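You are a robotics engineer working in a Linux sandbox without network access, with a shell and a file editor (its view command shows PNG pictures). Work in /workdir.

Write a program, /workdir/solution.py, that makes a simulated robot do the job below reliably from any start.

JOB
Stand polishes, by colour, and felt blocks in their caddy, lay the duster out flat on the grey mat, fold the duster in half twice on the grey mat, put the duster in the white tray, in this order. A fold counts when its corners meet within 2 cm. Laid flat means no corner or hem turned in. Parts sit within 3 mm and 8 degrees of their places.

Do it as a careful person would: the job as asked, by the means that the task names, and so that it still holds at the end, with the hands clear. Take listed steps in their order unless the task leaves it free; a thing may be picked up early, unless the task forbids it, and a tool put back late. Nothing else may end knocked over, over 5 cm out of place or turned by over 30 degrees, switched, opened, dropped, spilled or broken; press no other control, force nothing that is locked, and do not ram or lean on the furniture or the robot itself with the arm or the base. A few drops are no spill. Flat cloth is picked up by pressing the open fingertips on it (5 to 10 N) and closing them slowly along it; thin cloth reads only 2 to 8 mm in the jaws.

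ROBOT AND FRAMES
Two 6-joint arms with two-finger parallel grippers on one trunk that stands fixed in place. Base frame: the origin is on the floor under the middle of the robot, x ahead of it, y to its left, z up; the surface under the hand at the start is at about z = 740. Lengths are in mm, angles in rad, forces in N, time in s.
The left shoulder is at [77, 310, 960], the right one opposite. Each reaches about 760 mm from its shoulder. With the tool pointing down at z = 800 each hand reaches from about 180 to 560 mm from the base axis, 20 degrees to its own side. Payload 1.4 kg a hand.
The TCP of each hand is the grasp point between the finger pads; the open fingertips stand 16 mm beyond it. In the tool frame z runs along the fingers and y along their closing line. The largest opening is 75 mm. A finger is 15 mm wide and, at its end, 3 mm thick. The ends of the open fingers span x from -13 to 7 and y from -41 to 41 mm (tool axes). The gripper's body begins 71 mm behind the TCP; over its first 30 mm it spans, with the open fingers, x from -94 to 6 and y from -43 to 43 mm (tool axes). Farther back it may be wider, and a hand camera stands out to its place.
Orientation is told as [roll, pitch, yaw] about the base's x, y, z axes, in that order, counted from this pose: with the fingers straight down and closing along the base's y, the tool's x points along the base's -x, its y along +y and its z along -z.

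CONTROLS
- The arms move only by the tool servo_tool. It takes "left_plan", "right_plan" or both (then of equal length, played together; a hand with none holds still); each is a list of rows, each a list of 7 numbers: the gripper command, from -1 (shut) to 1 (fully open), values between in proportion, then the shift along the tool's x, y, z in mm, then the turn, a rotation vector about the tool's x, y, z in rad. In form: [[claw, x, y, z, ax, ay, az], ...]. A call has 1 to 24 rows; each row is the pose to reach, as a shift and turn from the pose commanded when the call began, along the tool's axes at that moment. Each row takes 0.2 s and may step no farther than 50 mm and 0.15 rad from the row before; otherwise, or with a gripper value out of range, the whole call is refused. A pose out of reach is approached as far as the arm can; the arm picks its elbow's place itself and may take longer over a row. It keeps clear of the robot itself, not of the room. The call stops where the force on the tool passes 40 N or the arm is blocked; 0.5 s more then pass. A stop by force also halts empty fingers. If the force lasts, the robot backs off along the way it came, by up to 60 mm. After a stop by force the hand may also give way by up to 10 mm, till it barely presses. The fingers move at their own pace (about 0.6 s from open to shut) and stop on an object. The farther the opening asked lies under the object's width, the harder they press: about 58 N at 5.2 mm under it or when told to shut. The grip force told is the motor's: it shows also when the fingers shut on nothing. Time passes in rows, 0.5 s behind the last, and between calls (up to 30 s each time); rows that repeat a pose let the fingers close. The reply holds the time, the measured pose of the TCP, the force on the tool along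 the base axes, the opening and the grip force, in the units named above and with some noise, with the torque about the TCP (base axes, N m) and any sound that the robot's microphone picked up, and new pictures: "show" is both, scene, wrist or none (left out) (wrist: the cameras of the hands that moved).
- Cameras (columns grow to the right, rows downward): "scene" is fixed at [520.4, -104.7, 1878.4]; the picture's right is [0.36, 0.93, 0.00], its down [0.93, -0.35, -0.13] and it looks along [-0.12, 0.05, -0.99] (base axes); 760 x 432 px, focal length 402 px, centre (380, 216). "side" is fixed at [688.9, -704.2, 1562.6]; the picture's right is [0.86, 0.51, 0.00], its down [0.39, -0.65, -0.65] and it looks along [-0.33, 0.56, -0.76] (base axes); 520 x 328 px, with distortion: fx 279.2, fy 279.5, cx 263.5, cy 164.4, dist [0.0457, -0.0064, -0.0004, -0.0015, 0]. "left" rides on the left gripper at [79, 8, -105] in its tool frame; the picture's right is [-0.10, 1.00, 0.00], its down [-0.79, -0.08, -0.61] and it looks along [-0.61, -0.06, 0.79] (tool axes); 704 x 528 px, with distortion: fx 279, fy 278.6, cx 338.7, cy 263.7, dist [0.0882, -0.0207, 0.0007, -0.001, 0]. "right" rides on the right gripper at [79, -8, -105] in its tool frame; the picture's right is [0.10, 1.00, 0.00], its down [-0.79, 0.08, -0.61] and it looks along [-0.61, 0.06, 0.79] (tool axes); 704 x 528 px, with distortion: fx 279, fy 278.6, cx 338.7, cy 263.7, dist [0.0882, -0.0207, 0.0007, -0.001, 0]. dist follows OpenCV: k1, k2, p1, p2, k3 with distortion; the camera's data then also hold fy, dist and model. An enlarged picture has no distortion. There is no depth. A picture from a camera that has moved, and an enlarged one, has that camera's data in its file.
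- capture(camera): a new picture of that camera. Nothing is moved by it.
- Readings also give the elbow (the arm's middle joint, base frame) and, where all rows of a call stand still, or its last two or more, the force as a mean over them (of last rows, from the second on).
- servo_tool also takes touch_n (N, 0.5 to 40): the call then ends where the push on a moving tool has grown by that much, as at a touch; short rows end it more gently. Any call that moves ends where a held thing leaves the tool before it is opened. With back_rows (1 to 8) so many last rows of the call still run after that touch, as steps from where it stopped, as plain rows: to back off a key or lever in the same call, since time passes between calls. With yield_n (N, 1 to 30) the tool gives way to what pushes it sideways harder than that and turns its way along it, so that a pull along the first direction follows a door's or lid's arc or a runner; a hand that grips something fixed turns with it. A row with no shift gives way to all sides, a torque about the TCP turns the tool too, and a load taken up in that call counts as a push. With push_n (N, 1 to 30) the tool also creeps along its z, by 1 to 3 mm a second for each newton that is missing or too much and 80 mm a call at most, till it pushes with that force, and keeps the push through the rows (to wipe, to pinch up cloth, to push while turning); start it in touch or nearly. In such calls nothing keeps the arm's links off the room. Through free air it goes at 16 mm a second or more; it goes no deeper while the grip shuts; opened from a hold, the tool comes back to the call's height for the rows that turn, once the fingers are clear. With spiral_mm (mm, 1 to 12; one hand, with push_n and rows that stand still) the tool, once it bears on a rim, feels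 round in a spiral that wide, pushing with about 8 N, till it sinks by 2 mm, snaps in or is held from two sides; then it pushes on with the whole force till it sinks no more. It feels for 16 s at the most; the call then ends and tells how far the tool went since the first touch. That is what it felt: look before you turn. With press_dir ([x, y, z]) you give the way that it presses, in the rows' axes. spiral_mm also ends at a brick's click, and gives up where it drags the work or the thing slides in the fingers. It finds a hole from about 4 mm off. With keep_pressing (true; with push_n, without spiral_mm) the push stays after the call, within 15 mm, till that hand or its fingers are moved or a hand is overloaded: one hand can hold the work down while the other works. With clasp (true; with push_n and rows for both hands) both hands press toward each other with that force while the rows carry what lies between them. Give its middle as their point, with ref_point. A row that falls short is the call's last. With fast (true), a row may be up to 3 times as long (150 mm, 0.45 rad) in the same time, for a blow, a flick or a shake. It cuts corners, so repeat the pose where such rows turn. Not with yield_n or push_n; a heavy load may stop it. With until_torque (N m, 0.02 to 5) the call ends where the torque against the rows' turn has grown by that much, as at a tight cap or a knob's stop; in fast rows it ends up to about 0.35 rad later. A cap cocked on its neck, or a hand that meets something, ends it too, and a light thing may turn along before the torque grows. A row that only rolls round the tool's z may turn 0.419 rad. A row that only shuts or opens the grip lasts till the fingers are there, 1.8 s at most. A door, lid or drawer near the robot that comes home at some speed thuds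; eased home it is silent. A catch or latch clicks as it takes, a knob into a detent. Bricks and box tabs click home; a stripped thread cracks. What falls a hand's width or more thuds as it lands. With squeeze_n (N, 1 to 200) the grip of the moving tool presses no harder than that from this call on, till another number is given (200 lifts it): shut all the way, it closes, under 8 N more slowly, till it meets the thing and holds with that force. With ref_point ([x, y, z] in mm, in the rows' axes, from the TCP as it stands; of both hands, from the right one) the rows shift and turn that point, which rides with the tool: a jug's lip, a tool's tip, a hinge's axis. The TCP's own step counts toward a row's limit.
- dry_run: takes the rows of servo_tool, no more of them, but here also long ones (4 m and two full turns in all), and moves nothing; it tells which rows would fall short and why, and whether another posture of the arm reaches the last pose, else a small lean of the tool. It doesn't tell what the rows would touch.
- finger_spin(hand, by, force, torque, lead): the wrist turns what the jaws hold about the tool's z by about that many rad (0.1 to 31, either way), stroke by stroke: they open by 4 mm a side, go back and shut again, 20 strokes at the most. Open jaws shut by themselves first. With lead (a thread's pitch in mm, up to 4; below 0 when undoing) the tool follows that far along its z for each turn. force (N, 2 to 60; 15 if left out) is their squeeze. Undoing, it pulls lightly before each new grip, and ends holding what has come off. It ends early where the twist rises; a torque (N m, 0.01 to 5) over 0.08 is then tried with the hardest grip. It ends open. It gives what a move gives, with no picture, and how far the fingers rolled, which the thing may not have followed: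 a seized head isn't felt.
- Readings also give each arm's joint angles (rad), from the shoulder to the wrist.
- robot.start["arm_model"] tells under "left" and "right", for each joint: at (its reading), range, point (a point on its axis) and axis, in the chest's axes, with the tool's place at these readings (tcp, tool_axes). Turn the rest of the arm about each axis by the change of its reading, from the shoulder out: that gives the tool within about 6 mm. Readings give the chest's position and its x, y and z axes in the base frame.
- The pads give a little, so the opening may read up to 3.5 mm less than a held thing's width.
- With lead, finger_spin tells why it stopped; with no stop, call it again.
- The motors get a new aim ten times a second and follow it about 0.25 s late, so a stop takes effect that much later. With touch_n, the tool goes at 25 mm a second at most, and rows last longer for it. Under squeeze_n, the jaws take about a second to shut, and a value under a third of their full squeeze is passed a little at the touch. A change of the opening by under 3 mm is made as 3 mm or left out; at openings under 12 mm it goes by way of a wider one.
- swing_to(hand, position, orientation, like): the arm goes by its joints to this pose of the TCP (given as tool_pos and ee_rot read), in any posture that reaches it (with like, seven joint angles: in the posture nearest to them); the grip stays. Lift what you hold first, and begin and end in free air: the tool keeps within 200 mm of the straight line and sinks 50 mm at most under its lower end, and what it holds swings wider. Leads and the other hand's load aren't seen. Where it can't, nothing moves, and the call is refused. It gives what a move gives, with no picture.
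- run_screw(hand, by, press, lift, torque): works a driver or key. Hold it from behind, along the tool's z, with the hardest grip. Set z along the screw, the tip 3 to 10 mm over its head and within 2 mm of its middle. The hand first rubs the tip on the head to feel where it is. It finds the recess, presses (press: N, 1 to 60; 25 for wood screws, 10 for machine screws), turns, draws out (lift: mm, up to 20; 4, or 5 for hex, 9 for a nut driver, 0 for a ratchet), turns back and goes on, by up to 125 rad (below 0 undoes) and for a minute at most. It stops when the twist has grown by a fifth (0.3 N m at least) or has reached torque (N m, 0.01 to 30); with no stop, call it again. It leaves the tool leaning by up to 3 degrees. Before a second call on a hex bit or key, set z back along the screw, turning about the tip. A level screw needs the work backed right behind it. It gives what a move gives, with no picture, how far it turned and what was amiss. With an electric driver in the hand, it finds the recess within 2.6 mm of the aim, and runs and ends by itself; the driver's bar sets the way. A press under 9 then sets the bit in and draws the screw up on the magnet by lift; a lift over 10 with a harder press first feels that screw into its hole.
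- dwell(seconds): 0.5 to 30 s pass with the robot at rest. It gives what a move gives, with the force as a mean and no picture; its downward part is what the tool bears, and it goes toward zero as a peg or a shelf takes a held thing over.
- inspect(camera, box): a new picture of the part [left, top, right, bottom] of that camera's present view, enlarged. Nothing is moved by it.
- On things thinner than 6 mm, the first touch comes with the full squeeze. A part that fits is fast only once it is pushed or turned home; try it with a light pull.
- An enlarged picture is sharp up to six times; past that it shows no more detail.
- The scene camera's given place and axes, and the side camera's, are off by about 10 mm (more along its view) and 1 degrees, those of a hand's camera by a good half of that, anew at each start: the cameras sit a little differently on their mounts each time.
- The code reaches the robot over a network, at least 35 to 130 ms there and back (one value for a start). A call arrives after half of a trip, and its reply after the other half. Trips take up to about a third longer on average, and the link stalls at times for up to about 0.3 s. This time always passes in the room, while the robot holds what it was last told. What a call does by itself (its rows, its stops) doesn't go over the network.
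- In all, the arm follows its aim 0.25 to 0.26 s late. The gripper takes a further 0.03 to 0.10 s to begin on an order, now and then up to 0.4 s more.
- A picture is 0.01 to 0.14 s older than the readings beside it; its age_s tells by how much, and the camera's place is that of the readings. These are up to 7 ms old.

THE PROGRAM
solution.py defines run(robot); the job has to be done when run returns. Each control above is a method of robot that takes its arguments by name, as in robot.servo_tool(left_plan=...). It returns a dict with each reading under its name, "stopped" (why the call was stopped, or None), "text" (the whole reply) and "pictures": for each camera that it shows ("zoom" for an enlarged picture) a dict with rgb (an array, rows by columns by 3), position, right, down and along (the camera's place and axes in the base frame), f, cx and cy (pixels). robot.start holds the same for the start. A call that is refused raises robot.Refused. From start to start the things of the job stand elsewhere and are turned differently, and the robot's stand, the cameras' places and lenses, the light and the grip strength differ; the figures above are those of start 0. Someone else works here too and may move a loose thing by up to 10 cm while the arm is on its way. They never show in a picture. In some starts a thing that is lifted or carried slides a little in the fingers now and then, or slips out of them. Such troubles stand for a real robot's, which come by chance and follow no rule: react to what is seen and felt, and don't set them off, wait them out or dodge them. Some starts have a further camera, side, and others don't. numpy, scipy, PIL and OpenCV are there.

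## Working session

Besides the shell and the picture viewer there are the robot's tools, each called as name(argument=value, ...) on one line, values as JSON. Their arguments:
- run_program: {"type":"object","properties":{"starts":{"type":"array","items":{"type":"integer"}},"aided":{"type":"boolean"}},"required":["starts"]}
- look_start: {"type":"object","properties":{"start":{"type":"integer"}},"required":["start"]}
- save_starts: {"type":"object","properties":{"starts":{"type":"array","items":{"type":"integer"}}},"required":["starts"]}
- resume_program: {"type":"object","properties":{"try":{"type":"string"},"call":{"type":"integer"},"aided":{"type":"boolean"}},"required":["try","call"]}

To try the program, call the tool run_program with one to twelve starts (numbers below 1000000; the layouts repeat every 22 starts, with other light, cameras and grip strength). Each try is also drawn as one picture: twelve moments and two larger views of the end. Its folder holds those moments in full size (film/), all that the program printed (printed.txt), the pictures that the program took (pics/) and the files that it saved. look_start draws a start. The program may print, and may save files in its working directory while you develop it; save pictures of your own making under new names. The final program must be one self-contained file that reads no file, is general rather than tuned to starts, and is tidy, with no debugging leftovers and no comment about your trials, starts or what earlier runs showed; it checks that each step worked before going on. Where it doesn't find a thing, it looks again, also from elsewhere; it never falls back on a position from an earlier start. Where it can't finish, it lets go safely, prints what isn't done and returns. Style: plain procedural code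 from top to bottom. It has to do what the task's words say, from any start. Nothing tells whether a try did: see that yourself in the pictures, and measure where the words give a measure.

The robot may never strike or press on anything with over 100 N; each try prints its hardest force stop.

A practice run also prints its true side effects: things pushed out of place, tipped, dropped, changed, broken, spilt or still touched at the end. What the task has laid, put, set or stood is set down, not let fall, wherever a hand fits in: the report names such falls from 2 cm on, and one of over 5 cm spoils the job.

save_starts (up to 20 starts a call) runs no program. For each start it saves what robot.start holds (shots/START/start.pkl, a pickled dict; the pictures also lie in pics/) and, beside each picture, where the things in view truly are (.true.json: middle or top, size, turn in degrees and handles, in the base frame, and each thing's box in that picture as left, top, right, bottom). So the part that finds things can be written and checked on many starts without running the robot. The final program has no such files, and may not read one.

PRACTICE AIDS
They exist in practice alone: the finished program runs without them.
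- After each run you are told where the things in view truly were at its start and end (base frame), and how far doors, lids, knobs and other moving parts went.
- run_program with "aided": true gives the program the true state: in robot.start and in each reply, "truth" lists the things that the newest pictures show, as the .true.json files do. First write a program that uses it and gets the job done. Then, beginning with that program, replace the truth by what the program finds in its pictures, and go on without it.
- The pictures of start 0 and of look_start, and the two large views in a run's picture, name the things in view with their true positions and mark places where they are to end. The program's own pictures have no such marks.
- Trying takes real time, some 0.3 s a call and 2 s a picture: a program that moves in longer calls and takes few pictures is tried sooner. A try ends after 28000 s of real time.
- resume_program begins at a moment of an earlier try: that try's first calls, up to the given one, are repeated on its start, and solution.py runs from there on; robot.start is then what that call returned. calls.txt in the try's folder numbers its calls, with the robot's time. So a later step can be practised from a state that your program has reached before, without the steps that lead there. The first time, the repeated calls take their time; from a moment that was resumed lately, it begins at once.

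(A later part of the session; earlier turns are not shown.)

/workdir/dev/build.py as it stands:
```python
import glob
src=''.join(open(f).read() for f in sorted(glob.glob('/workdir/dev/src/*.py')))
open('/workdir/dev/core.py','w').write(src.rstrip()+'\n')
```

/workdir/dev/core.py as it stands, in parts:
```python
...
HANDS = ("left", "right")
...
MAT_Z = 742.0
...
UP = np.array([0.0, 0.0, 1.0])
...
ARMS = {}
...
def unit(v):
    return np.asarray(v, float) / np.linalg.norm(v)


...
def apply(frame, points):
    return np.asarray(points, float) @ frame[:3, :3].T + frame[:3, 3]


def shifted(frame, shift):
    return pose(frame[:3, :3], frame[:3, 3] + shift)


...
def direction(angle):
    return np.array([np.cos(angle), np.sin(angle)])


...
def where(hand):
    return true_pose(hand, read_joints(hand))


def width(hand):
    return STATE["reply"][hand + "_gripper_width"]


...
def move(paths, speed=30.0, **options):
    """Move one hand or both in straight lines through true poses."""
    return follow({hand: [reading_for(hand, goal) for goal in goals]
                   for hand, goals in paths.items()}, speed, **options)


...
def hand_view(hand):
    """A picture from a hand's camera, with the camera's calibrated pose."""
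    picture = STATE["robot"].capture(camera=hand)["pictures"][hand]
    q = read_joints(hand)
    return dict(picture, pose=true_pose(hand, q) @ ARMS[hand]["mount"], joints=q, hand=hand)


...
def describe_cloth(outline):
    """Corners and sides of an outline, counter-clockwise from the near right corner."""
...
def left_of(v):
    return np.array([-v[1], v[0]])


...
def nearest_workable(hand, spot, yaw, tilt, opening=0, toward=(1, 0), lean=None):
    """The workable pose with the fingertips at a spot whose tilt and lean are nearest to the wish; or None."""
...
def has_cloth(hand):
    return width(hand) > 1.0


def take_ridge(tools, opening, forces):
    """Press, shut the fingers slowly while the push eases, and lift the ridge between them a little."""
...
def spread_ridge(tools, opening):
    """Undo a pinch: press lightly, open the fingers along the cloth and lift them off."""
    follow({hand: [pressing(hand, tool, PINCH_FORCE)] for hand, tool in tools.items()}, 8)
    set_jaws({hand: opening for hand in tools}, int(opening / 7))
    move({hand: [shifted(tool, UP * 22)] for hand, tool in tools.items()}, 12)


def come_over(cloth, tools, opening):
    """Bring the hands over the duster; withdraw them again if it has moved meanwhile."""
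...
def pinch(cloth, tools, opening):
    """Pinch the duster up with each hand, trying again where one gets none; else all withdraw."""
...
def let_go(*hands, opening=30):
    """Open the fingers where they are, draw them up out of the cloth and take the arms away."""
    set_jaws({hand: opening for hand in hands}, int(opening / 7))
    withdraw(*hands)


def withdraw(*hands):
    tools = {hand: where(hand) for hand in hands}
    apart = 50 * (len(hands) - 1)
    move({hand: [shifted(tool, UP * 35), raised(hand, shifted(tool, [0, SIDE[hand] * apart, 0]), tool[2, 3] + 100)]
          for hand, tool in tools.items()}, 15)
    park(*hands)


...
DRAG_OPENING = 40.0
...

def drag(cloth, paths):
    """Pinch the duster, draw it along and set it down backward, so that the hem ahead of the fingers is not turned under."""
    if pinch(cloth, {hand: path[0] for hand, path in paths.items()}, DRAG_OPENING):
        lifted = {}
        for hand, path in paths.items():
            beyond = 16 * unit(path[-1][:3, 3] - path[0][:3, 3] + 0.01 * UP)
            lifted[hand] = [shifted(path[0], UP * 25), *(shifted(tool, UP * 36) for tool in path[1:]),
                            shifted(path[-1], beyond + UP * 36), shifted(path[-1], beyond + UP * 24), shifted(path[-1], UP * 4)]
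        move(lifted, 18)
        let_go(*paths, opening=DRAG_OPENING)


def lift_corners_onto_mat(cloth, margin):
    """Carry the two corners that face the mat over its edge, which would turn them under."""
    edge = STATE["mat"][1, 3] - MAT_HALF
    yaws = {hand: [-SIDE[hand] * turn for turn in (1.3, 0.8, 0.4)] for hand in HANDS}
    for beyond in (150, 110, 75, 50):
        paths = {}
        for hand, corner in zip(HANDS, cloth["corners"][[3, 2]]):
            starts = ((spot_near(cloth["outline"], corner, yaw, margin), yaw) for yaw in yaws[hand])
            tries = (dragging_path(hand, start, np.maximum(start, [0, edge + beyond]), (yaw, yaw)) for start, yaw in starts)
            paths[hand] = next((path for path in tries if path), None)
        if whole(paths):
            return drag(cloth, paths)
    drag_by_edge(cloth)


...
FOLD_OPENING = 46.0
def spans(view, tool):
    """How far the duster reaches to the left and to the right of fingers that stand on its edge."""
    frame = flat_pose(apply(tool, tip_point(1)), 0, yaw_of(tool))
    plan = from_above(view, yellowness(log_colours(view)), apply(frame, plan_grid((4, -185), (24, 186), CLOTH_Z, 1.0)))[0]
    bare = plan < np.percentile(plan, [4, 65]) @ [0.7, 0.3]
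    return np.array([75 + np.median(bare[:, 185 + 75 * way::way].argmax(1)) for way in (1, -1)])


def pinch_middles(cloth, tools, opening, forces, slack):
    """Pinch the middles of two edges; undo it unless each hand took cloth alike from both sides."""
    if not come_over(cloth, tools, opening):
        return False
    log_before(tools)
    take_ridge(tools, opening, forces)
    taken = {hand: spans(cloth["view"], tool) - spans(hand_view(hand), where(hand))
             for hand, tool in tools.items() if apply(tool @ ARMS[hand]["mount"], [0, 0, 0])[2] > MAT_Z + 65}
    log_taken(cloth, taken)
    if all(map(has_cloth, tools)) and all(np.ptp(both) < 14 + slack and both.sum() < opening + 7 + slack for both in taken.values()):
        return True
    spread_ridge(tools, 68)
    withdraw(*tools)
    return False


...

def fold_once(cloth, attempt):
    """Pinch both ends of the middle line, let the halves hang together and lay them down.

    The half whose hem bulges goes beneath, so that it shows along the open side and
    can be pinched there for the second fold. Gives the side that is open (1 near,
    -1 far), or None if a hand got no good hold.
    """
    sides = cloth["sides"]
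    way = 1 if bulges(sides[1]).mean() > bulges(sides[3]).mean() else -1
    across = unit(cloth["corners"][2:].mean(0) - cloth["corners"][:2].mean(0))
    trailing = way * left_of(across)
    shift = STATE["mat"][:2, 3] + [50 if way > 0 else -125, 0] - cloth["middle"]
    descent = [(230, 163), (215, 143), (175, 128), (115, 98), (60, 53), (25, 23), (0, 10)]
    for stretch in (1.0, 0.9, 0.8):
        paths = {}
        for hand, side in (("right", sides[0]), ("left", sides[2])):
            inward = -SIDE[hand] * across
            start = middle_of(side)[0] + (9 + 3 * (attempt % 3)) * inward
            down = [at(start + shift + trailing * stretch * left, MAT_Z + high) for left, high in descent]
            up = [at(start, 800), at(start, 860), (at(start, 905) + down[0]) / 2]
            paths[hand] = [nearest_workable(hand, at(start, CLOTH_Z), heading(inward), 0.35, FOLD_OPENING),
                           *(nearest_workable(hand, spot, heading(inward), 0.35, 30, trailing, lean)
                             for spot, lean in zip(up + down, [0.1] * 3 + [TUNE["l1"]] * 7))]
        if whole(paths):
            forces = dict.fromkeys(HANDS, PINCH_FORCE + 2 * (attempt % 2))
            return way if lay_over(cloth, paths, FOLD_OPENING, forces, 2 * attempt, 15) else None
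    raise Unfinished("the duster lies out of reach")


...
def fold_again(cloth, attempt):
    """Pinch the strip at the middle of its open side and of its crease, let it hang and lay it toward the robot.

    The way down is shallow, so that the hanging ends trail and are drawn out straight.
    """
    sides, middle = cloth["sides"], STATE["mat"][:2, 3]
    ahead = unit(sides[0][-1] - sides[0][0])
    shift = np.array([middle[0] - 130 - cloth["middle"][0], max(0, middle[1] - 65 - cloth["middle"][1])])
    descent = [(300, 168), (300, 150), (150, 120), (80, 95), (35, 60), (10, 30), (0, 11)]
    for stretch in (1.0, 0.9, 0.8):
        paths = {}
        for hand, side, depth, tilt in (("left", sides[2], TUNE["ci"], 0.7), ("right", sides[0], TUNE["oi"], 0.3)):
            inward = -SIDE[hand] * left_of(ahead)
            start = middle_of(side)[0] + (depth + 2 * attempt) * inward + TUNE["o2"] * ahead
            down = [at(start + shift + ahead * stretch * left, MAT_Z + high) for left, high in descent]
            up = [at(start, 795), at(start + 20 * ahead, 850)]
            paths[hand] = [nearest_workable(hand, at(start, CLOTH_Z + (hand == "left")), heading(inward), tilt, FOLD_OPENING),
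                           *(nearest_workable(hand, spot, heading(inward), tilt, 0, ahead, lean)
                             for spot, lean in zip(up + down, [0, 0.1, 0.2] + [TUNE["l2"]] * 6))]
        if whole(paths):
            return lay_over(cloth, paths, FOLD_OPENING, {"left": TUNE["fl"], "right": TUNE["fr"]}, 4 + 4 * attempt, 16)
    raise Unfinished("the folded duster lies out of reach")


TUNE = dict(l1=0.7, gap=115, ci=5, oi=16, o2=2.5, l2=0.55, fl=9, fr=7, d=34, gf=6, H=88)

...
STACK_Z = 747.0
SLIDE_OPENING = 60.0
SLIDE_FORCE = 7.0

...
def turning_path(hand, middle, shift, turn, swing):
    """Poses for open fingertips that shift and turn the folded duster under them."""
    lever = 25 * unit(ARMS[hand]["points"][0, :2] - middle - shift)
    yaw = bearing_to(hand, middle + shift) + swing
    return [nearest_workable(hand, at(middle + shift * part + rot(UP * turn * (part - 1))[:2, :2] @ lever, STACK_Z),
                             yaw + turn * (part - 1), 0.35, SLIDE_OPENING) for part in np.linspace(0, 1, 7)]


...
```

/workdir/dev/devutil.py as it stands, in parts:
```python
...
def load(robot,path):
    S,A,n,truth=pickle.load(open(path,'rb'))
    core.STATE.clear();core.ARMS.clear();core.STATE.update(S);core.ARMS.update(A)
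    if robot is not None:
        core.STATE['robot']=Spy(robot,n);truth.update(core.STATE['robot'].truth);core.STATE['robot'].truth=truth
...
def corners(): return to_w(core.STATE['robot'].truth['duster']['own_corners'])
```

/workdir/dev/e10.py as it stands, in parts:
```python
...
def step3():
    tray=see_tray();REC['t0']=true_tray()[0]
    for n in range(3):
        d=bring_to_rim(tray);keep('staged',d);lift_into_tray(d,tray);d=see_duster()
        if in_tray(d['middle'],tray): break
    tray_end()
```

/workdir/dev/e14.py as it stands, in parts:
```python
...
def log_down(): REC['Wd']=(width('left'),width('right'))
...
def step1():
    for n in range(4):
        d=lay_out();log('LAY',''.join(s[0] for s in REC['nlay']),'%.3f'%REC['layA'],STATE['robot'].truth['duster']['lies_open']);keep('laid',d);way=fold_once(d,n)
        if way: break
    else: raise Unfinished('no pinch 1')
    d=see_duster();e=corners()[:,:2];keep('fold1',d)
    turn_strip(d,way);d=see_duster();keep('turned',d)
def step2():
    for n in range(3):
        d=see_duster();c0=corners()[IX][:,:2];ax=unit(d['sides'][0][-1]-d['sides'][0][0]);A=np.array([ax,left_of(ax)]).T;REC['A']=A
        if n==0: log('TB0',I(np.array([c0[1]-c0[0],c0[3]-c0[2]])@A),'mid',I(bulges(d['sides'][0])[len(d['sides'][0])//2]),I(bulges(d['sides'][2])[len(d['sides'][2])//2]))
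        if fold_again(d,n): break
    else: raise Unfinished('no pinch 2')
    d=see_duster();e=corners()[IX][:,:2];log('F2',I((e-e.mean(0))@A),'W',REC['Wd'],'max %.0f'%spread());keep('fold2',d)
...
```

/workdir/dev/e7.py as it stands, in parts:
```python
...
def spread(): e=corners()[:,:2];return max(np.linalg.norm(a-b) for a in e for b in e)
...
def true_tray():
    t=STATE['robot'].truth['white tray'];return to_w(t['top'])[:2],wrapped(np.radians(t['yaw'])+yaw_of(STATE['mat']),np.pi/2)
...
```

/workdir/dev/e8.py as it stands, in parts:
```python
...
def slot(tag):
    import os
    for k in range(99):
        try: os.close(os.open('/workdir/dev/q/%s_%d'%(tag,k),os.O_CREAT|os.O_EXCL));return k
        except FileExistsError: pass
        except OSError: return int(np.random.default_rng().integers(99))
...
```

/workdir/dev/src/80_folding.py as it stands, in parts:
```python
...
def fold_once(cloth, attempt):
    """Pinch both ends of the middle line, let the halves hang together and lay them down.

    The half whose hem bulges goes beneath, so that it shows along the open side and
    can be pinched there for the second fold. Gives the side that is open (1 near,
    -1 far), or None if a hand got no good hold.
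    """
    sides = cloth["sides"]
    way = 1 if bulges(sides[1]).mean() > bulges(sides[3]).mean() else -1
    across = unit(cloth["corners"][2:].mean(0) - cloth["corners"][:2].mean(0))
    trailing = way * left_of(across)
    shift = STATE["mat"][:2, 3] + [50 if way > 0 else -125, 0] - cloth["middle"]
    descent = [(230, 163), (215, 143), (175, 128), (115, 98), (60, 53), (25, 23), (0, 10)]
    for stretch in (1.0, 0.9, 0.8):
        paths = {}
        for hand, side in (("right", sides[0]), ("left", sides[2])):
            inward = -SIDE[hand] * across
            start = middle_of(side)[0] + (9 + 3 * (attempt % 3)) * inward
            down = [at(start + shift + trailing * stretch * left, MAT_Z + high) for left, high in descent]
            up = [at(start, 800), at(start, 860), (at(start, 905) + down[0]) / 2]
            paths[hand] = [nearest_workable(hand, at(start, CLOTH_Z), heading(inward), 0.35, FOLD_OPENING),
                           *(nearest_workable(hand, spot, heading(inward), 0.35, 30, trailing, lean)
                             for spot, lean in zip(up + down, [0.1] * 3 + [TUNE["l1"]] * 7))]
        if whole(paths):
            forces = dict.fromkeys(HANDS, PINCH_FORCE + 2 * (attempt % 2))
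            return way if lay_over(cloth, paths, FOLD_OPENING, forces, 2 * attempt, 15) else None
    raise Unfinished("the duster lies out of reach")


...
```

View /workdir/out/a.png

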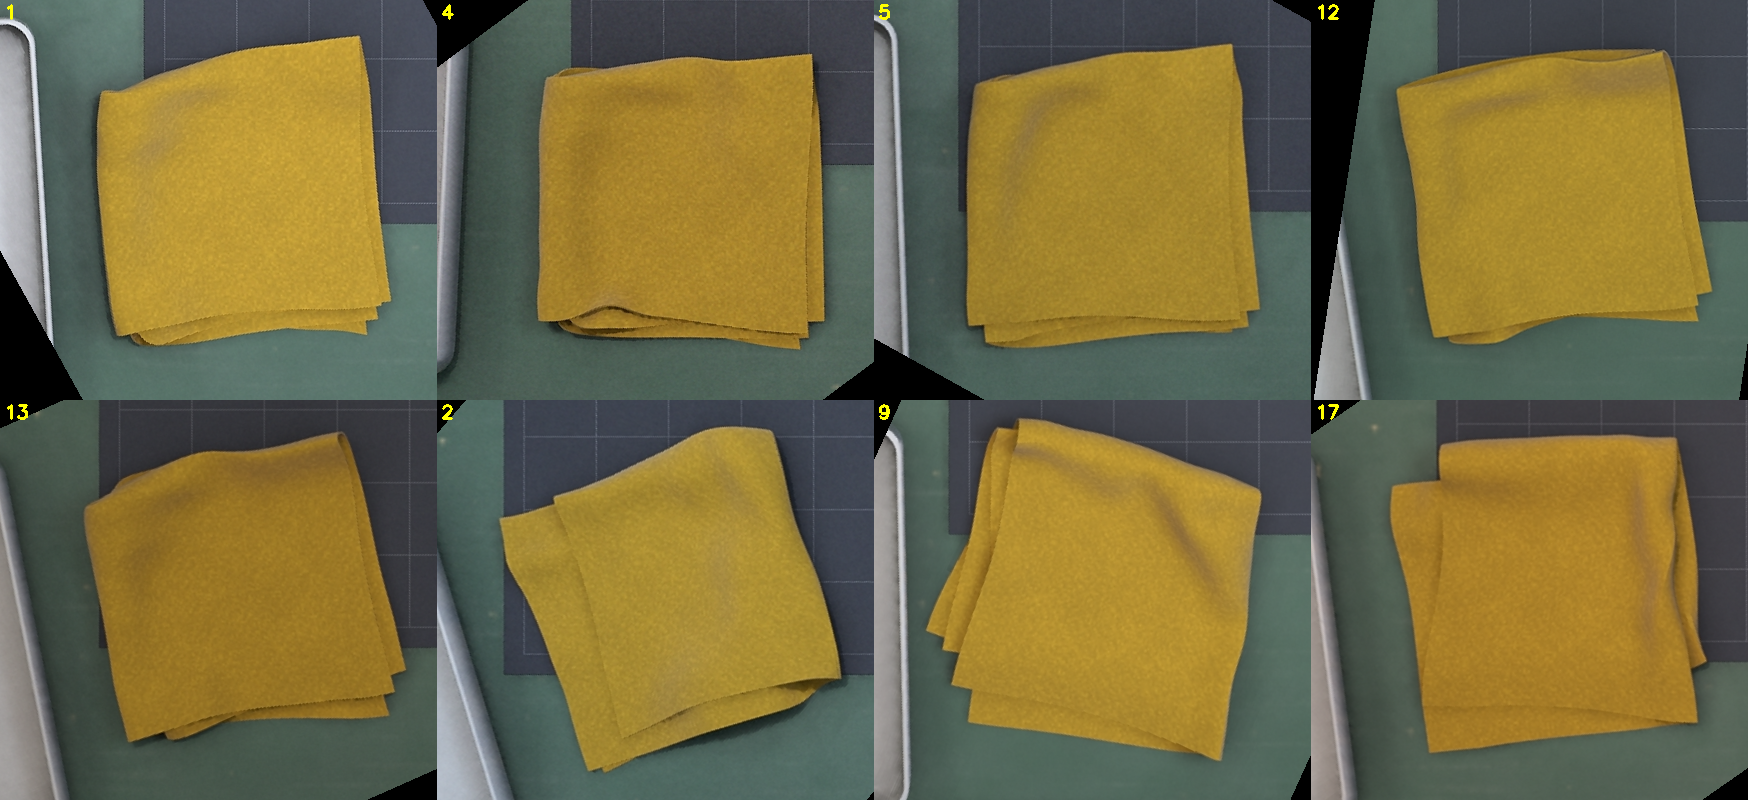

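```bash
cd /workdir/dev; python3 - <<'P'
s=open('src/77_laying_out.py').read()
old=s[s.index('def drag(cloth'):s.index('def lift_corners_onto_mat')]
new='''def drag(cloth, paths, height=20, beyond=0):
    """Pinch the duster, draw it along and set it down; coming back from beyond the end lays the leading hem outward."""
    if pinch(cloth, {hand: path[0] for hand, path in paths.items()}, DRAG_OPENING):
        lifted = {}
        for hand, path in paths.items():
            last = shifted(path[-1], beyond * unit(path[-1][:3, 3] - path[0][:3, 3] + 0.01 * UP))
            lifted[hand] = [shifted(path[0], UP * 20), *(shifted(tool, UP * height) for tool in [*path[1:], last]),
                            shifted(last, UP * 20), shifted(path[-1], UP * 4)]
        move(lifted, 18)
        let_go(*paths, opening=DRAG_OPENING)


'''
s=s.replace(old,new).replace("            return drag(cloth, paths)\n","            return drag(cloth, paths, 34, 14)\n")
open('src/77_laying_out.py','w').write(s)

s=open('src/80_folding.py').read()
old=s[s.index('def pinch_middles'):s.index('def fold_once')]
new='''def took_evenly(cloth, hand, tool, slack):
    """Whether a hand holds a ridge that it drew in from both sides; a low hand camera cannot tell."""
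    if not has_cloth(hand):
        return False
    if apply(tool @ ARMS[hand]["mount"], [0, 0, 0])[2] < MAT_Z + 65:
        return True
    taken = spans(cloth["view"], tool) - spans(hand_view(hand), where(hand))
    log_taken(cloth, {hand: taken})
    return 6 - slack < taken.min() < 23 + slack


def lay_over(cloth, paths, forces, slack, speed):
    """Pinch the middles of two edges and carry them along their paths; undo the pinch if it is poor."""
    tools = {hand: path[0] for hand, path in paths.items()}
    if not come_over(cloth, tools, FOLD_OPENING):
        return False
    take_ridge(tools, FOLD_OPENING, forces)
    if not all([took_evenly(cloth, hand, tool, slack) for hand, tool in tools.items()]):
        spread_ridge(tools, 68)
        withdraw(*tools)
        return False
    move({hand: path[1:] for hand, path in paths.items()}, speed)
    log_down()
    let_go(*paths)
    return True


'''
s=s.replace(old,new).replace("lay_over(cloth, paths, FOLD_OPENING, forces, 2 * attempt, 15)","lay_over(cloth, paths, forces, attempt, 15)")
s=s.replace('lay_over(cloth, paths, FOLD_OPENING, {"left": TUNE["fl"], "right": TUNE["fr"]}, 4 + 4 * attempt, 16)','lay_over(cloth, paths, {"left": TUNE["fl"], "right": TUNE["fr"]}, 3 + 3 * attempt, 16)')
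s=s.replace('''        for hand, side, depth, tilt in (("left", sides[2], TUNE["ci"], 0.7), ("right", sides[0], TUNE["oi"], 0.3)):''','''        for hand, side, depth, along, tilt in (("left", sides[2], TUNE["ci"], TUNE["ol"], 0.7), ("right", sides[0], TUNE["oi"], TUNE["or"], 0.3)):''').replace('+ TUNE["o2"] * ahead','+ along * ahead')
s=s[:s.index('TUNE = dict')]+'TUNE = {"l1": 0.7, "gap": 115, "ci": 6, "oi": 11, "ol": -3, "or": 2, "l2": 0.45, "fl": 9, "fr": 7, "d": 38, "gf": 6, "H": 88}\n'
open('src/80_folding.py','w').write(s)

s=open('src/85_tray.py').read()
s=s.replace("SLIDE_OPENING = 60.0\nSLIDE_FORCE = 7.0","SLIDE_OPENING = 26.0\nSLIDE_FORCE = 8.0").replace("lever = 25 *","lever = 15 *")
open('src/85_tray.py','w').write(s)
P
python3 build.py; cat >> e14.py <<'P'
def log_taken(cloth,taken):
    e=corners()
    for h,x in taken.items():
        t=apply(where(h),[7,0,16]);y=where(h)[:2,1];l=e[:,:2]-t[:2];k=np.argsort(np.abs(l@left_of(y)))
        e=tb();l=e[:,:2]-t[:2]
        REC['tk']=REC.get('tk','')+' %s%s %.1f %s'%(h[0],I(x),width(h),sorted(I(l[k[:2]]@y))[::-1] if cloth['area']>7e4 else I(l[IX]@y))
        if h==list(HANDS)[::-1 if cloth['area']>7e4 else 1][1]: log('TK',REC.pop('tk'),'Wl',width('left'))
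core.log_taken=log_taken
def log_slide(turn,shift): REC['sl']=REC.get('sl','')+' %.2f%s'%(turn,I(shift))
core.log_slide=log_slide
def log_clamp():
    e=tb()[IX];w=direction(true_tray()[1]+np.pi/2)
    if 'sl' in REC: log('SL',REC.pop('sl'));log('CL',I((e-e.mean(0))[:,:2]@np.array([w,left_of(w)]).T),'max %.0f'%spread(),width('right'))
core.log_clamp=log_clamp
P
cat > ../solution.py <<'P'
import sys,os; sys.path.insert(0,'/workdir/dev')
from e14 import *
@guarded
def run(robot):
    k=slot('r119');TUNE['l1']=[.7,1.0][k%2];LIMIT[0]=640
    cal(robot);log('l1',TUNE['l1']);step1();step2();step3()
P
python3 -c "
import e14;from e14 import *
import pickle
load(None,'/workdir/runs/114_start5/laid.pkl');R=pickle.load(open('/workdir/runs/114_start5/rec.pkl','rb'))
core.lay_over=lambda c,p,*a:print({h:[np.round(np.arcsin(T[0,2]),1).tolist() for T in v] for h,v in p.items()})
TUNE['l1']=1.0
for n in (5,1):
  load(None,'/workdir/runs/114_start%d/laid.pkl'%n);R=pickle.load(open('/workdir/runs/114_start%d/rec.pkl'%n,'rb'))
  fold_once(dict(describe_cloth(R['laid']['outline']),view=R['laid']['view']),0)
  fold_again(dict(describe_cloth(R['turned']['outline']),view=R['turned']['view']),0)
"; python3 -m pyflakes core.py 2>/dev/null | grep -v log
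```

```text
{'right': [0.0, -0.1, -0.1, -0.1, -0.6, -0.6, -0.6, -0.4, -0.3, -0.2, -0.1], 'left': [-0.0, -0.1, -0.1, -0.1, -0.3, -0.4, -0.4, -0.4, -0.3, -0.3, -0.3]}
{'left': [-0.0, -0.0, 0.0, 0.2, 0.3, 0.3, 0.3, 0.3, 0.3, 0.3], 'right': [0.0, 0.0, 0.1, 0.6, 0.6, 0.5, 0.5, 0.5, 0.5, 0.4]}
{'right': [0.0, -0.1, -0.1, -0.1, -0.5, -0.5, -0.5, -0.5, -0.4, -0.3, -0.2], 'left': [-0.0, -0.1, -0.1, -0.1, -0.5, -0.5, -0.5, -0.4, -0.3, -0.2, -0.1]}
{'left': [0.0, 0.0, 0.1, 0.3, 0.4, 0.4, 0.4, 0.4, 0.4, 0.4], 'right': [-0.0, -0.0, 0.1, 0.5, 0.5, 0.5, 0.5, 0.5, 0.5, 0.5]}
```

```bash
cd /workdir/dev; python3 -c "
import e14;from e14 import *
for n in (5,1,12,4):
  load(None,'/workdir/runs/114_start%d/laid.pkl'%n);m=STATE['mat'][:2,3];print(n,I(m))
  for e in (50,25,0,-25):
    o=[]
    for h in HANDS:
      for t in (.35,.6):
        T=nearest_workable(h,at(m+[e,SIDE[h]*138],752),-SIDE[h]*np.pi/2,t,30,(-1,0),1.0);o.append(None if T is None else (round(float(-np.arcsin(T[0,2])),2),round(float(np.arcsin(abs(T[1,2]))),2)))
    print(' ',e,o)
"
```

```text
5 [428, 170]
  50 [(0.28, 0.35), (0.16, 0.6), (-0.0, 0.35), (0.16, 0.6)]
  25 [(0.28, 0.35), (0.25, 0.6), (0.09, 0.35), (0.25, 0.6)]
  0 [(0.37, 0.35), (0.33, 0.6), (0.19, 0.35), (0.33, 0.6)]
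  -25 [(0.47, 0.35), (0.33, 0.6), (0.28, 0.35), (0.41, 0.6)]
1 [472, -34]
  50 [(0.09, 0.35), (0.16, 0.6), (0.19, 0.35), (0.25, 0.6)]
  25 [(0.19, 0.35), (0.25, 0.6), (0.28, 0.35), (0.33, 0.6)]
  0 [(0.28, 0.35), (0.33, 0.6), (0.37, 0.35), (0.41, 0.6)]
  -25 [(0.37, 0.35), (0.41, 0.6), (0.47, 0.35), (0.41, 0.6)]
12 [464, 86]
  50 [(0.28, 0.35), (0.25, 0.6), (0.09, 0.35), (0.16, 0.6)]
  25 [(0.28, 0.35), (0.33, 0.6), (0.19, 0.35), (0.25, 0.6)]
  0 [(0.37, 0.35), (0.33, 0.6), (0.28, 0.35), (0.33, 0.6)]
  -25 [(0.47, 0.35), (0.41, 0.6), (0.37, 0.35), (0.41, 0.6)]
4 [416, 10]
  50 [(0.37, 0.35), (0.41, 0.6), (0.28, 0.35), (0.33, 0.6)]
  25 [(0.47, 0.35), (0.41, 0.6), (0.37, 0.35), (0.41, 0.6)]
  0 [(0.56, 0.35), (0.48, 0.6), (0.47, 0.35), (0.48, 0.6)]
  -25 [(0.56, 0.35), (0.56, 0.6), (0.56, 0.35), (0.48, 0.6)]
```

```bash
cd /workdir/dev; sed -i 's/\[50 if way > 0 else -125, 0\]/[TUNE["e1"] if way > 0 else -125, 0]/; s/TUNE = {"l1": 0.7,/TUNE = {"e1": 50, "l1": 0.7,/' src/80_folding.py; python3 build.py; sed -i "s/TUNE\['l1'\]=\[.7,1.0\]\[k%2\]/TUNE['l1']=[.7,1.0][k%2];TUNE['e1']=[50,20][k%2]/" ../solution.py; cat ../solution.py; python3 -c "
import e14;from e14 import *
import pickle
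core.lay_over=lambda c,p,*a:print({h:[(int(T[0,3]),np.round(np.arcsin(T[0,2]),1).tolist()) for T in v[4:]] for h,v in p.items()})
TUNE['l1']=1.0;TUNE['e1']=20
for n in (5,1,4):
  load(None,'/workdir/runs/114_start%d/laid.pkl'%n);R=pickle.load(open('/workdir/runs/114_start%d/rec.pkl'%n,'rb'))
  fold_once(dict(describe_cloth(R['laid']['outline']),view=R['laid']['view']),0)
"
```

```text
import sys,os; sys.path.insert(0,'/workdir/dev')
from e14 import *
@guarded
def run(robot):
    k=slot('r119');TUNE['l1']=[.7,1.0][k%2];TUNE['e1']=[50,20][k%2];LIMIT[0]=640
    cal(robot);log('l1',TUNE['l1']);step1();step2();step3()
{'right': [(227, -0.7), (242, -0.7), (280, -0.6), (338, -0.5), (391, -0.4), (424, -0.3), (448, -0.2)], 'left': [(225, -0.3), (242, -0.4), (283, -0.5), (342, -0.4), (397, -0.4), (432, -0.4), (455, -0.3)]}
{'right': [(267, -0.6), (282, -0.6), (322, -0.6), (381, -0.5), (434, -0.5), (467, -0.4), (492, -0.4)], 'left': [(277, -0.6), (292, -0.6), (330, -0.5), (390, -0.5), (444, -0.4), (477, -0.3), (500, -0.2)]}
{'right': [(210, -0.7), (225, -0.7), (264, -0.6), (324, -0.6), (377, -0.5), (411, -0.4), (436, -0.4)], 'left': [(224, -0.7), (240, -0.8), (279, -0.7), (337, -0.6), (392, -0.6), (426, -0.5), (451, -0.5)]}
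```

run_program(starts=[0,2,3,6,8,9,11,16,17,18], aided=true)

```text
start 0: the program ran to its end; ended at 506 s after 257 calls; force stops 0; side effects: none; picture: runs/119_start0/film.png
truly, at the start (base frame, mm): polish caddy middle [556.0, 348.0, 757.0], turned 83.0 degrees; coarse polish middle [439.0, 284.0, 786.0], turned -103.0 degrees; medium polish middle [328.0, 224.0, 786.0], turned -22.0 degrees; fine polish middle [454.0, 396.0, 786.0], turned 95.0 degrees; felt block middle [388.0, 392.0, 772.0], turned 153.0 degrees; felt block middle [422.0, 205.0, 772.0], turned 134.0 degrees; duster middle [405.0, -380.0, 750.0], its own corners [[315.0, -250.0, 741.0], [282.0, -456.0, 741.0], [477.0, -502.0, 741.0], [502.0, -267.0, 741.0]], 52% lying open; grey mat top [475.0, -30.0, 742.0], turned -90.0 degrees; white tray top [663.0, -394.0, 744.0], turned -77.0 degrees
truly, at the end (base frame, mm): polish caddy middle [556.0, 348.0, 757.0], turned 83.0 degrees; coarse polish middle [439.0, 284.0, 786.0], turned -103.0 degrees; medium polish middle [320.0, 232.0, 786.0], turned -26.0 degrees; fine polish middle [454.0, 396.0, 786.0], turned 95.0 degrees; felt block middle [388.0, 392.0, 772.0], turned 153.0 degrees; felt block middle [422.0, 205.0, 772.0], turned 134.0 degrees; duster middle [654.0, -372.0, 750.0], its own corners [[726.0, -292.0, 746.0], [716.0, -303.0, 750.0], [699.0, -285.0, 748.0], [710.0, -282.0, 746.0]], 27% lying open; grey mat top [475.0, -30.0, 742.0], turned -90.0 degrees; white tray top [663.0, -394.0, 744.0], turned -77.0 degrees

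start 2: the program ran to its end; ended at 641 s after 341 calls; force stops 0; side effects: none; picture: runs/119_start2/film.png
truly, at the start (base frame, mm): polish caddy middle [528.0, 469.0, 757.0], turned -79.0 degrees; coarse polish middle [329.0, 467.0, 786.0], turned -139.0 degrees; medium polish middle [348.0, 402.0, 786.0], turned 11.0 degrees; fine polish middle [424.0, 612.0, 786.0], turned 8.0 degrees; felt block middle [352.0, 632.0, 772.0], turned 163.0 degrees; felt block middle [259.0, 403.0, 772.0], turned 5.0 degrees; duster middle [345.0, -204.0, 741.0], its own corners [[193.0, -43.0, 736.0], [187.0, -345.0, 730.0], [488.0, -359.0, 741.0], [496.0, -57.0, 746.0]], 100% lying open; grey mat top [425.0, 120.0, 742.0], turned -90.0 degrees; white tray top [633.0, -188.0, 744.0], turned -73.0 degrees; tray middle [633.0, -188.0, 752.0], turned -73.0 degrees
truly, at the end (base frame, mm): polish caddy middle [528.0, 469.0, 757.0], turned -79.0 degrees; coarse polish middle [329.0, 467.0, 786.0], turned -139.0 degrees; medium polish middle [348.0, 402.0, 786.0], turned 11.0 degrees; fine polish middle [424.0, 612.0, 786.0], turned 8.0 degrees; felt block middle [352.0, 632.0, 772.0], turned 163.0 degrees; felt block middle [259.0, 403.0, 772.0], turned 5.0 degrees; duster middle [426.0, 101.0, 744.0], its own corners [[285.0, 268.0, 743.0], [271.0, -34.0, 743.0], [542.0, -63.0, 743.0], [582.0, 232.0, 752.0]], 97% lying open; grey mat top [425.0, 120.0, 742.0], turned -90.0 degrees; white tray top [633.0, -188.0, 744.0], turned -73.0 degrees; tray middle [633.0, -188.0, 752.0], turned -73.0 degrees; small enamel tin middle [720.0, 530.0, 776.0], turned -65.0 degrees

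start 3: the program ran to its end; ended at 519 s after 278 calls; force stops 1, the hardest at 40 N; side effects: none; picture: runs/119_start3/film.png
truly, at the start (base frame, mm): polish caddy middle [589.0, 420.0, 757.0], turned 112.0 degrees; coarse polish middle [455.0, 392.0, 786.0], turned -70.0 degrees; medium polish middle [458.0, 278.0, 787.0], turned 126.0 degrees; fine polish middle [385.0, 570.0, 786.0], turned -64.0 degrees; felt block middle [318.0, 472.0, 772.0], turned 108.0 degrees; felt block middle [353.0, 387.0, 772.0], turned -59.0 degrees; duster middle [388.0, -279.0, 740.0], its own corners [[237.0, -125.0, 720.0], [238.0, -426.0, 728.0], [538.0, -427.0, 741.0], [533.0, -125.0, 742.0]], 100% lying open; grey mat top [475.0, 70.0, 742.0], turned -90.0 degrees; white tray top [687.0, -272.0, 744.0], turned -82.0 degrees
truly, at the end (base frame, mm): polish caddy middle [589.0, 420.0, 757.0], turned 112.0 degrees; coarse polish middle [455.0, 392.0, 786.0], turned -70.0 degrees; medium polish middle [458.0, 278.0, 787.0], turned 126.0 degrees; fine polish middle [385.0, 570.0, 786.0], turned -64.0 degrees; felt block middle [318.0, 472.0, 772.0], turned 108.0 degrees; felt block middle [353.0, 387.0, 772.0], turned -59.0 degrees; duster middle [694.0, -232.0, 758.0], its own corners [[706.0, -60.0, 741.0], [645.0, -162.0, 771.0], [612.0, -330.0, 745.0], [645.0, -152.0, 757.0]], 41% lying open; grey mat top [475.0, 70.0, 742.0], turned -90.0 degrees; white tray top [694.0, -290.0, 744.0], turned -81.0 degrees

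start 6: the program ran to its end; ended at 473 s after 249 calls; force stops 0; side effects: none; picture: runs/119_start6/film.png
truly, at the start (base frame, mm): polish caddy middle [581.0, 400.0, 757.0], turned -66.0 degrees; coarse polish middle [392.0, 336.0, 786.0], turned -116.0 degrees; medium polish middle [459.0, 255.0, 786.0], turned 37.0 degrees; fine polish middle [301.0, 363.0, 786.0], turned -175.0 degrees; felt block middle [372.0, 416.0, 772.0], turned 16.0 degrees; felt block middle [301.0, 259.0, 772.0], turned -130.0 degrees; duster middle [392.0, -308.0, 740.0], its own corners [[246.0, -142.0, 737.0], [239.0, -443.0, 716.0], [530.0, -468.0, 741.0], [548.0, -166.0, 744.0]], 100% lying open; grey mat top [475.0, 20.0, 742.0], turned -90.0 degrees; white tray top [673.0, -306.0, 744.0], turned -85.0 degrees
truly, at the end (base frame, mm): polish caddy middle [581.0, 400.0, 757.0], turned -66.0 degrees; coarse polish middle [392.0, 336.0, 786.0], turned -116.0 degrees; medium polish middle [459.0, 255.0, 786.0], turned 37.0 degrees; fine polish middle [301.0, 363.0, 786.0], turned -175.0 degrees; felt block middle [372.0, 416.0, 772.0], turned 16.0 degrees; felt block middle [301.0, 259.0, 772.0], turned -130.0 degrees; duster middle [669.0, -308.0, 749.0], its own corners [[740.0, -226.0, 745.0], [713.0, -230.0, 750.0], [717.0, -218.0, 748.0], [726.0, -220.0, 748.0]], 28% lying open; grey mat top [475.0, 20.0, 742.0], turned -90.0 degrees; white tray top [673.0, -307.0, 744.0], turned -85.0 degrees

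start 8: the program ran to its end; ended at 509 s after 279 calls; force stops 0; side effects: none; picture: runs/119_start8/film.png
truly, at the start (base frame, mm): polish caddy middle [497.0, 359.0, 757.0], turned 98.0 degrees; coarse polish middle [328.0, 359.0, 786.0], turned -107.0 degrees; medium polish middle [319.0, 235.0, 786.0], turned 44.0 degrees; fine polish middle [359.0, 516.0, 786.0], turned -120.0 degrees; felt block middle [269.0, 418.0, 772.0], turned -112.0 degrees; felt block middle [320.0, 301.0, 772.0], turned -92.0 degrees; duster middle [349.0, -304.0, 741.0], its own corners [[199.0, -140.0, 740.0], [188.0, -442.0, 733.0], [490.0, -461.0, 741.0], [502.0, -159.0, 745.0]], 100% lying open; grey mat top [425.0, 20.0, 742.0], turned -90.0 degrees; white tray top [638.0, -335.0, 744.0], turned -91.0 degrees
truly, at the end (base frame, mm): polish caddy middle [497.0, 359.0, 757.0], turned 98.0 degrees; coarse polish middle [328.0, 359.0, 786.0], turned -107.0 degrees; medium polish middle [319.0, 235.0, 786.0], turned 44.0 degrees; fine polish middle [359.0, 516.0, 786.0], turned -120.0 degrees; felt block middle [269.0, 418.0, 772.0], turned -112.0 degrees; felt block middle [320.0, 301.0, 772.0], turned -92.0 degrees; duster middle [642.0, -338.0, 749.0], its own corners [[735.0, -252.0, 746.0], [699.0, -288.0, 750.0], [686.0, -269.0, 750.0], [725.0, -262.0, 753.0]], 30% lying open; grey mat top [425.0, 20.0, 742.0], turned -90.0 degrees; white tray top [639.0, -340.0, 744.0], turned -91.0 degrees

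start 9: the program ran to its end; ended at 451 s after 244 calls; force stops 0; side effects: none; picture: runs/119_start9/film.png
truly, at the start (base frame, mm): polish caddy middle [543.0, 451.0, 757.0], turned -108.0 degrees; coarse polish middle [373.0, 373.0, 786.0], turned -140.0 degrees; medium polish middle [405.0, 307.0, 786.0], turned -84.0 degrees; fine polish middle [308.0, 565.0, 786.0], turned -32.0 degrees; felt block middle [340.0, 494.0, 772.0], turned 58.0 degrees; felt block middle [278.0, 361.0, 772.0], turned 131.0 degrees; duster middle [349.0, -351.0, 741.0], its own corners [[188.0, -199.0, 735.0], [197.0, -501.0, 741.0], [501.0, -496.0, 741.0], [491.0, -195.0, 742.0]], 100% lying open; grey mat top [425.0, 70.0, 742.0], turned -90.0 degrees; white tray top [657.0, -248.0, 744.0], turned -89.0 degrees
truly, at the end (base frame, mm): polish caddy middle [543.0, 451.0, 757.0], turned -108.0 degrees; coarse polish middle [373.0, 373.0, 786.0], turned -140.0 degrees; medium polish middle [405.0, 307.0, 786.0], turned -84.0 degrees; fine polish middle [308.0, 565.0, 786.0], turned -32.0 degrees; felt block middle [340.0, 494.0, 772.0], turned 58.0 degrees; felt block middle [278.0, 361.0, 772.0], turned 131.0 degrees; duster middle [656.0, -255.0, 750.0], its own corners [[735.0, -168.0, 745.0], [710.0, -184.0, 750.0], [710.0, -181.0, 748.0], [724.0, -177.0, 747.0]], 28% lying open; grey mat top [425.0, 70.0, 742.0], turned -90.0 degrees; white tray top [657.0, -248.0, 744.0], turned -89.0 degrees

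start 11: the program ran to its end; ended at 529 s after 277 calls; force stops 0; side effects: none; picture: runs/119_start11/film.png
truly, at the start (base frame, mm): polish caddy middle [552.0, 415.0, 757.0], turned 69.0 degrees; coarse polish middle [384.0, 261.0, 786.0], turned 53.0 degrees; medium polish middle [501.0, 232.0, 786.0], turned 94.0 degrees; fine polish middle [396.0, 328.0, 786.0], turned -80.0 degrees; felt block middle [312.0, 366.0, 772.0], turned 100.0 degrees; felt block middle [329.0, 229.0, 772.0], turned 177.0 degrees; duster middle [390.0, -365.0, 740.0], its own corners [[238.0, -207.0, 728.0], [237.0, -509.0, 727.0], [537.0, -516.0, 741.0], [538.0, -214.0, 744.0]], 100% lying open; grey mat top [475.0, -30.0, 742.0], turned -90.0 degrees; white tray top [663.0, -352.0, 744.0], turned -90.0 degrees
truly, at the end (base frame, mm): polish caddy middle [552.0, 415.0, 757.0], turned 69.0 degrees; coarse polish middle [384.0, 261.0, 786.0], turned 53.0 degrees; medium polish middle [504.0, 236.0, 786.0], turned 94.0 degrees; fine polish middle [396.0, 328.0, 786.0], turned -80.0 degrees; felt block middle [312.0, 366.0, 772.0], turned 100.0 degrees; felt block middle [328.0, 230.0, 772.0], turned 177.0 degrees; duster middle [652.0, -357.0, 750.0], its own corners [[729.0, -276.0, 745.0], [728.0, -292.0, 747.0], [690.0, -264.0, 745.0], [698.0, -275.0, 747.0]], 28% lying open; grey mat top [475.0, -30.0, 742.0], turned -90.0 degrees; white tray top [663.0, -352.0, 744.0], turned -90.0 degrees

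start 16: the program ran to its end; ended at 411 s after 220 calls; force stops 0; side effects: none; picture: runs/119_start16/film.png
truly, at the start (base frame, mm): polish caddy middle [532.0, 384.0, 757.0], turned -87.0 degrees; coarse polish middle [416.0, 338.0, 786.0], turned 100.0 degrees; medium polish middle [412.0, 267.0, 786.0], turned 71.0 degrees; fine polish middle [465.0, 550.0, 786.0], turned 46.0 degrees; felt block middle [344.0, 400.0, 772.0], turned -5.0 degrees; felt block middle [249.0, 352.0, 772.0], turned 44.0 degrees; duster middle [346.0, -309.0, 741.0], its own corners [[185.0, -161.0, 726.0], [198.0, -463.0, 741.0], [502.0, -451.0, 741.0], [484.0, -150.0, 746.0]], 100% lying open; grey mat top [425.0, 20.0, 742.0], turned -90.0 degrees; white tray top [610.0, -291.0, 744.0], turned -83.0 degrees
truly, at the end (base frame, mm): polish caddy middle [532.0, 384.0, 757.0], turned -87.0 degrees; coarse polish middle [416.0, 338.0, 786.0], turned 100.0 degrees; medium polish middle [412.0, 267.0, 786.0], turned 71.0 degrees; fine polish middle [465.0, 550.0, 786.0], turned 46.0 degrees; felt block middle [344.0, 400.0, 772.0], turned -5.0 degrees; felt block middle [249.0, 352.0, 772.0], turned 44.0 degrees; duster middle [603.0, -292.0, 749.0], its own corners [[665.0, -202.0, 745.0], [671.0, -231.0, 750.0], [649.0, -205.0, 749.0], [662.0, -205.0, 747.0]], 26% lying open; grey mat top [425.0, 20.0, 742.0], turned -90.0 degrees; white tray top [610.0, -292.0, 744.0], turned -83.0 degrees

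start 17: the program ran to its end; ended at 446 s after 238 calls; force stops 0; side effects: none; picture: runs/119_start17/film.png
truly, at the start (base frame, mm): polish caddy middle [547.0, 505.0, 757.0], turned -78.0 degrees; coarse polish middle [371.0, 515.0, 786.0], turned 88.0 degrees; medium polish middle [374.0, 378.0, 786.0], turned -178.0 degrees; fine polish middle [378.0, 587.0, 786.0], turned -29.0 degrees; felt block middle [310.0, 519.0, 772.0], turned -108.0 degrees; felt block middle [445.0, 428.0, 772.0], turned -136.0 degrees; duster middle [393.0, -177.0, 740.0], its own corners [[241.0, -16.0, 735.0], [237.0, -318.0, 727.0], [537.0, -331.0, 741.0], [543.0, -30.0, 742.0]], 100% lying open; grey mat top [475.0, 170.0, 742.0], turned -90.0 degrees; white tray top [660.0, -178.0, 744.0], turned -83.0 degrees
truly, at the end (base frame, mm): polish caddy middle [547.0, 505.0, 757.0], turned -78.0 degrees; coarse polish middle [371.0, 515.0, 786.0], turned 88.0 degrees; medium polish middle [374.0, 378.0, 786.0], turned -178.0 degrees; fine polish middle [378.0, 587.0, 786.0], turned -29.0 degrees; felt block middle [310.0, 519.0, 772.0], turned -108.0 degrees; felt block middle [445.0, 428.0, 772.0], turned -136.0 degrees; duster middle [651.0, -173.0, 749.0], its own corners [[699.0, -84.0, 745.0], [716.0, -93.0, 747.0], [698.0, -78.0, 746.0], [683.0, -84.0, 747.0]], 28% lying open; grey mat top [475.0, 170.0, 742.0], turned -90.0 degrees; white tray top [663.0, -185.0, 744.0], turned -82.0 degrees

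start 18: the program ran to its end; ended at 589 s after 296 calls; force stops 1, the hardest at 60 N; side effects: none; picture: runs/119_start18/film.png
truly, at the start (base frame, mm): polish caddy middle [598.0, 387.0, 757.0], turned -85.0 degrees; coarse polish middle [466.0, 411.0, 786.0], turned -77.0 degrees; medium polish middle [405.0, 300.0, 786.0], turned 83.0 degrees; fine polish middle [352.0, 486.0, 786.0], turned -5.0 degrees; felt block middle [362.0, 367.0, 772.0], turned 119.0 degrees; felt block middle [344.0, 255.0, 772.0], turned -66.0 degrees; duster middle [389.0, -354.0, 740.0], its own corners [[240.0, -191.0, 733.0], [240.0, -492.0, 715.0], [530.0, -511.0, 741.0], [542.0, -209.0, 742.0]], 100% lying open; grey mat top [475.0, 20.0, 742.0], turned -90.0 degrees; white tray top [656.0, -315.0, 744.0], turned -89.0 degrees
truly, at the end (base frame, mm): polish caddy middle [598.0, 387.0, 757.0], turned -85.0 degrees; coarse polish middle [466.0, 411.0, 786.0], turned -77.0 degrees; medium polish middle [405.0, 300.0, 786.0], turned 83.0 degrees; fine polish middle [352.0, 486.0, 786.0], turned -5.0 degrees; felt block middle [362.0, 367.0, 772.0], turned 119.0 degrees; felt block middle [344.0, 255.0, 772.0], turned -66.0 degrees; duster middle [675.0, -100.0, 747.0], its own corners [[762.0, -35.0, 741.0], [737.0, -27.0, 745.0], [733.0, -25.0, 744.0], [749.0, -27.0, 744.0]], 28% lying open; grey mat top [475.0, 20.0, 742.0], turned -90.0 degrees; white tray top [656.0, -315.0, 744.0], turned -89.0 degrees
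```

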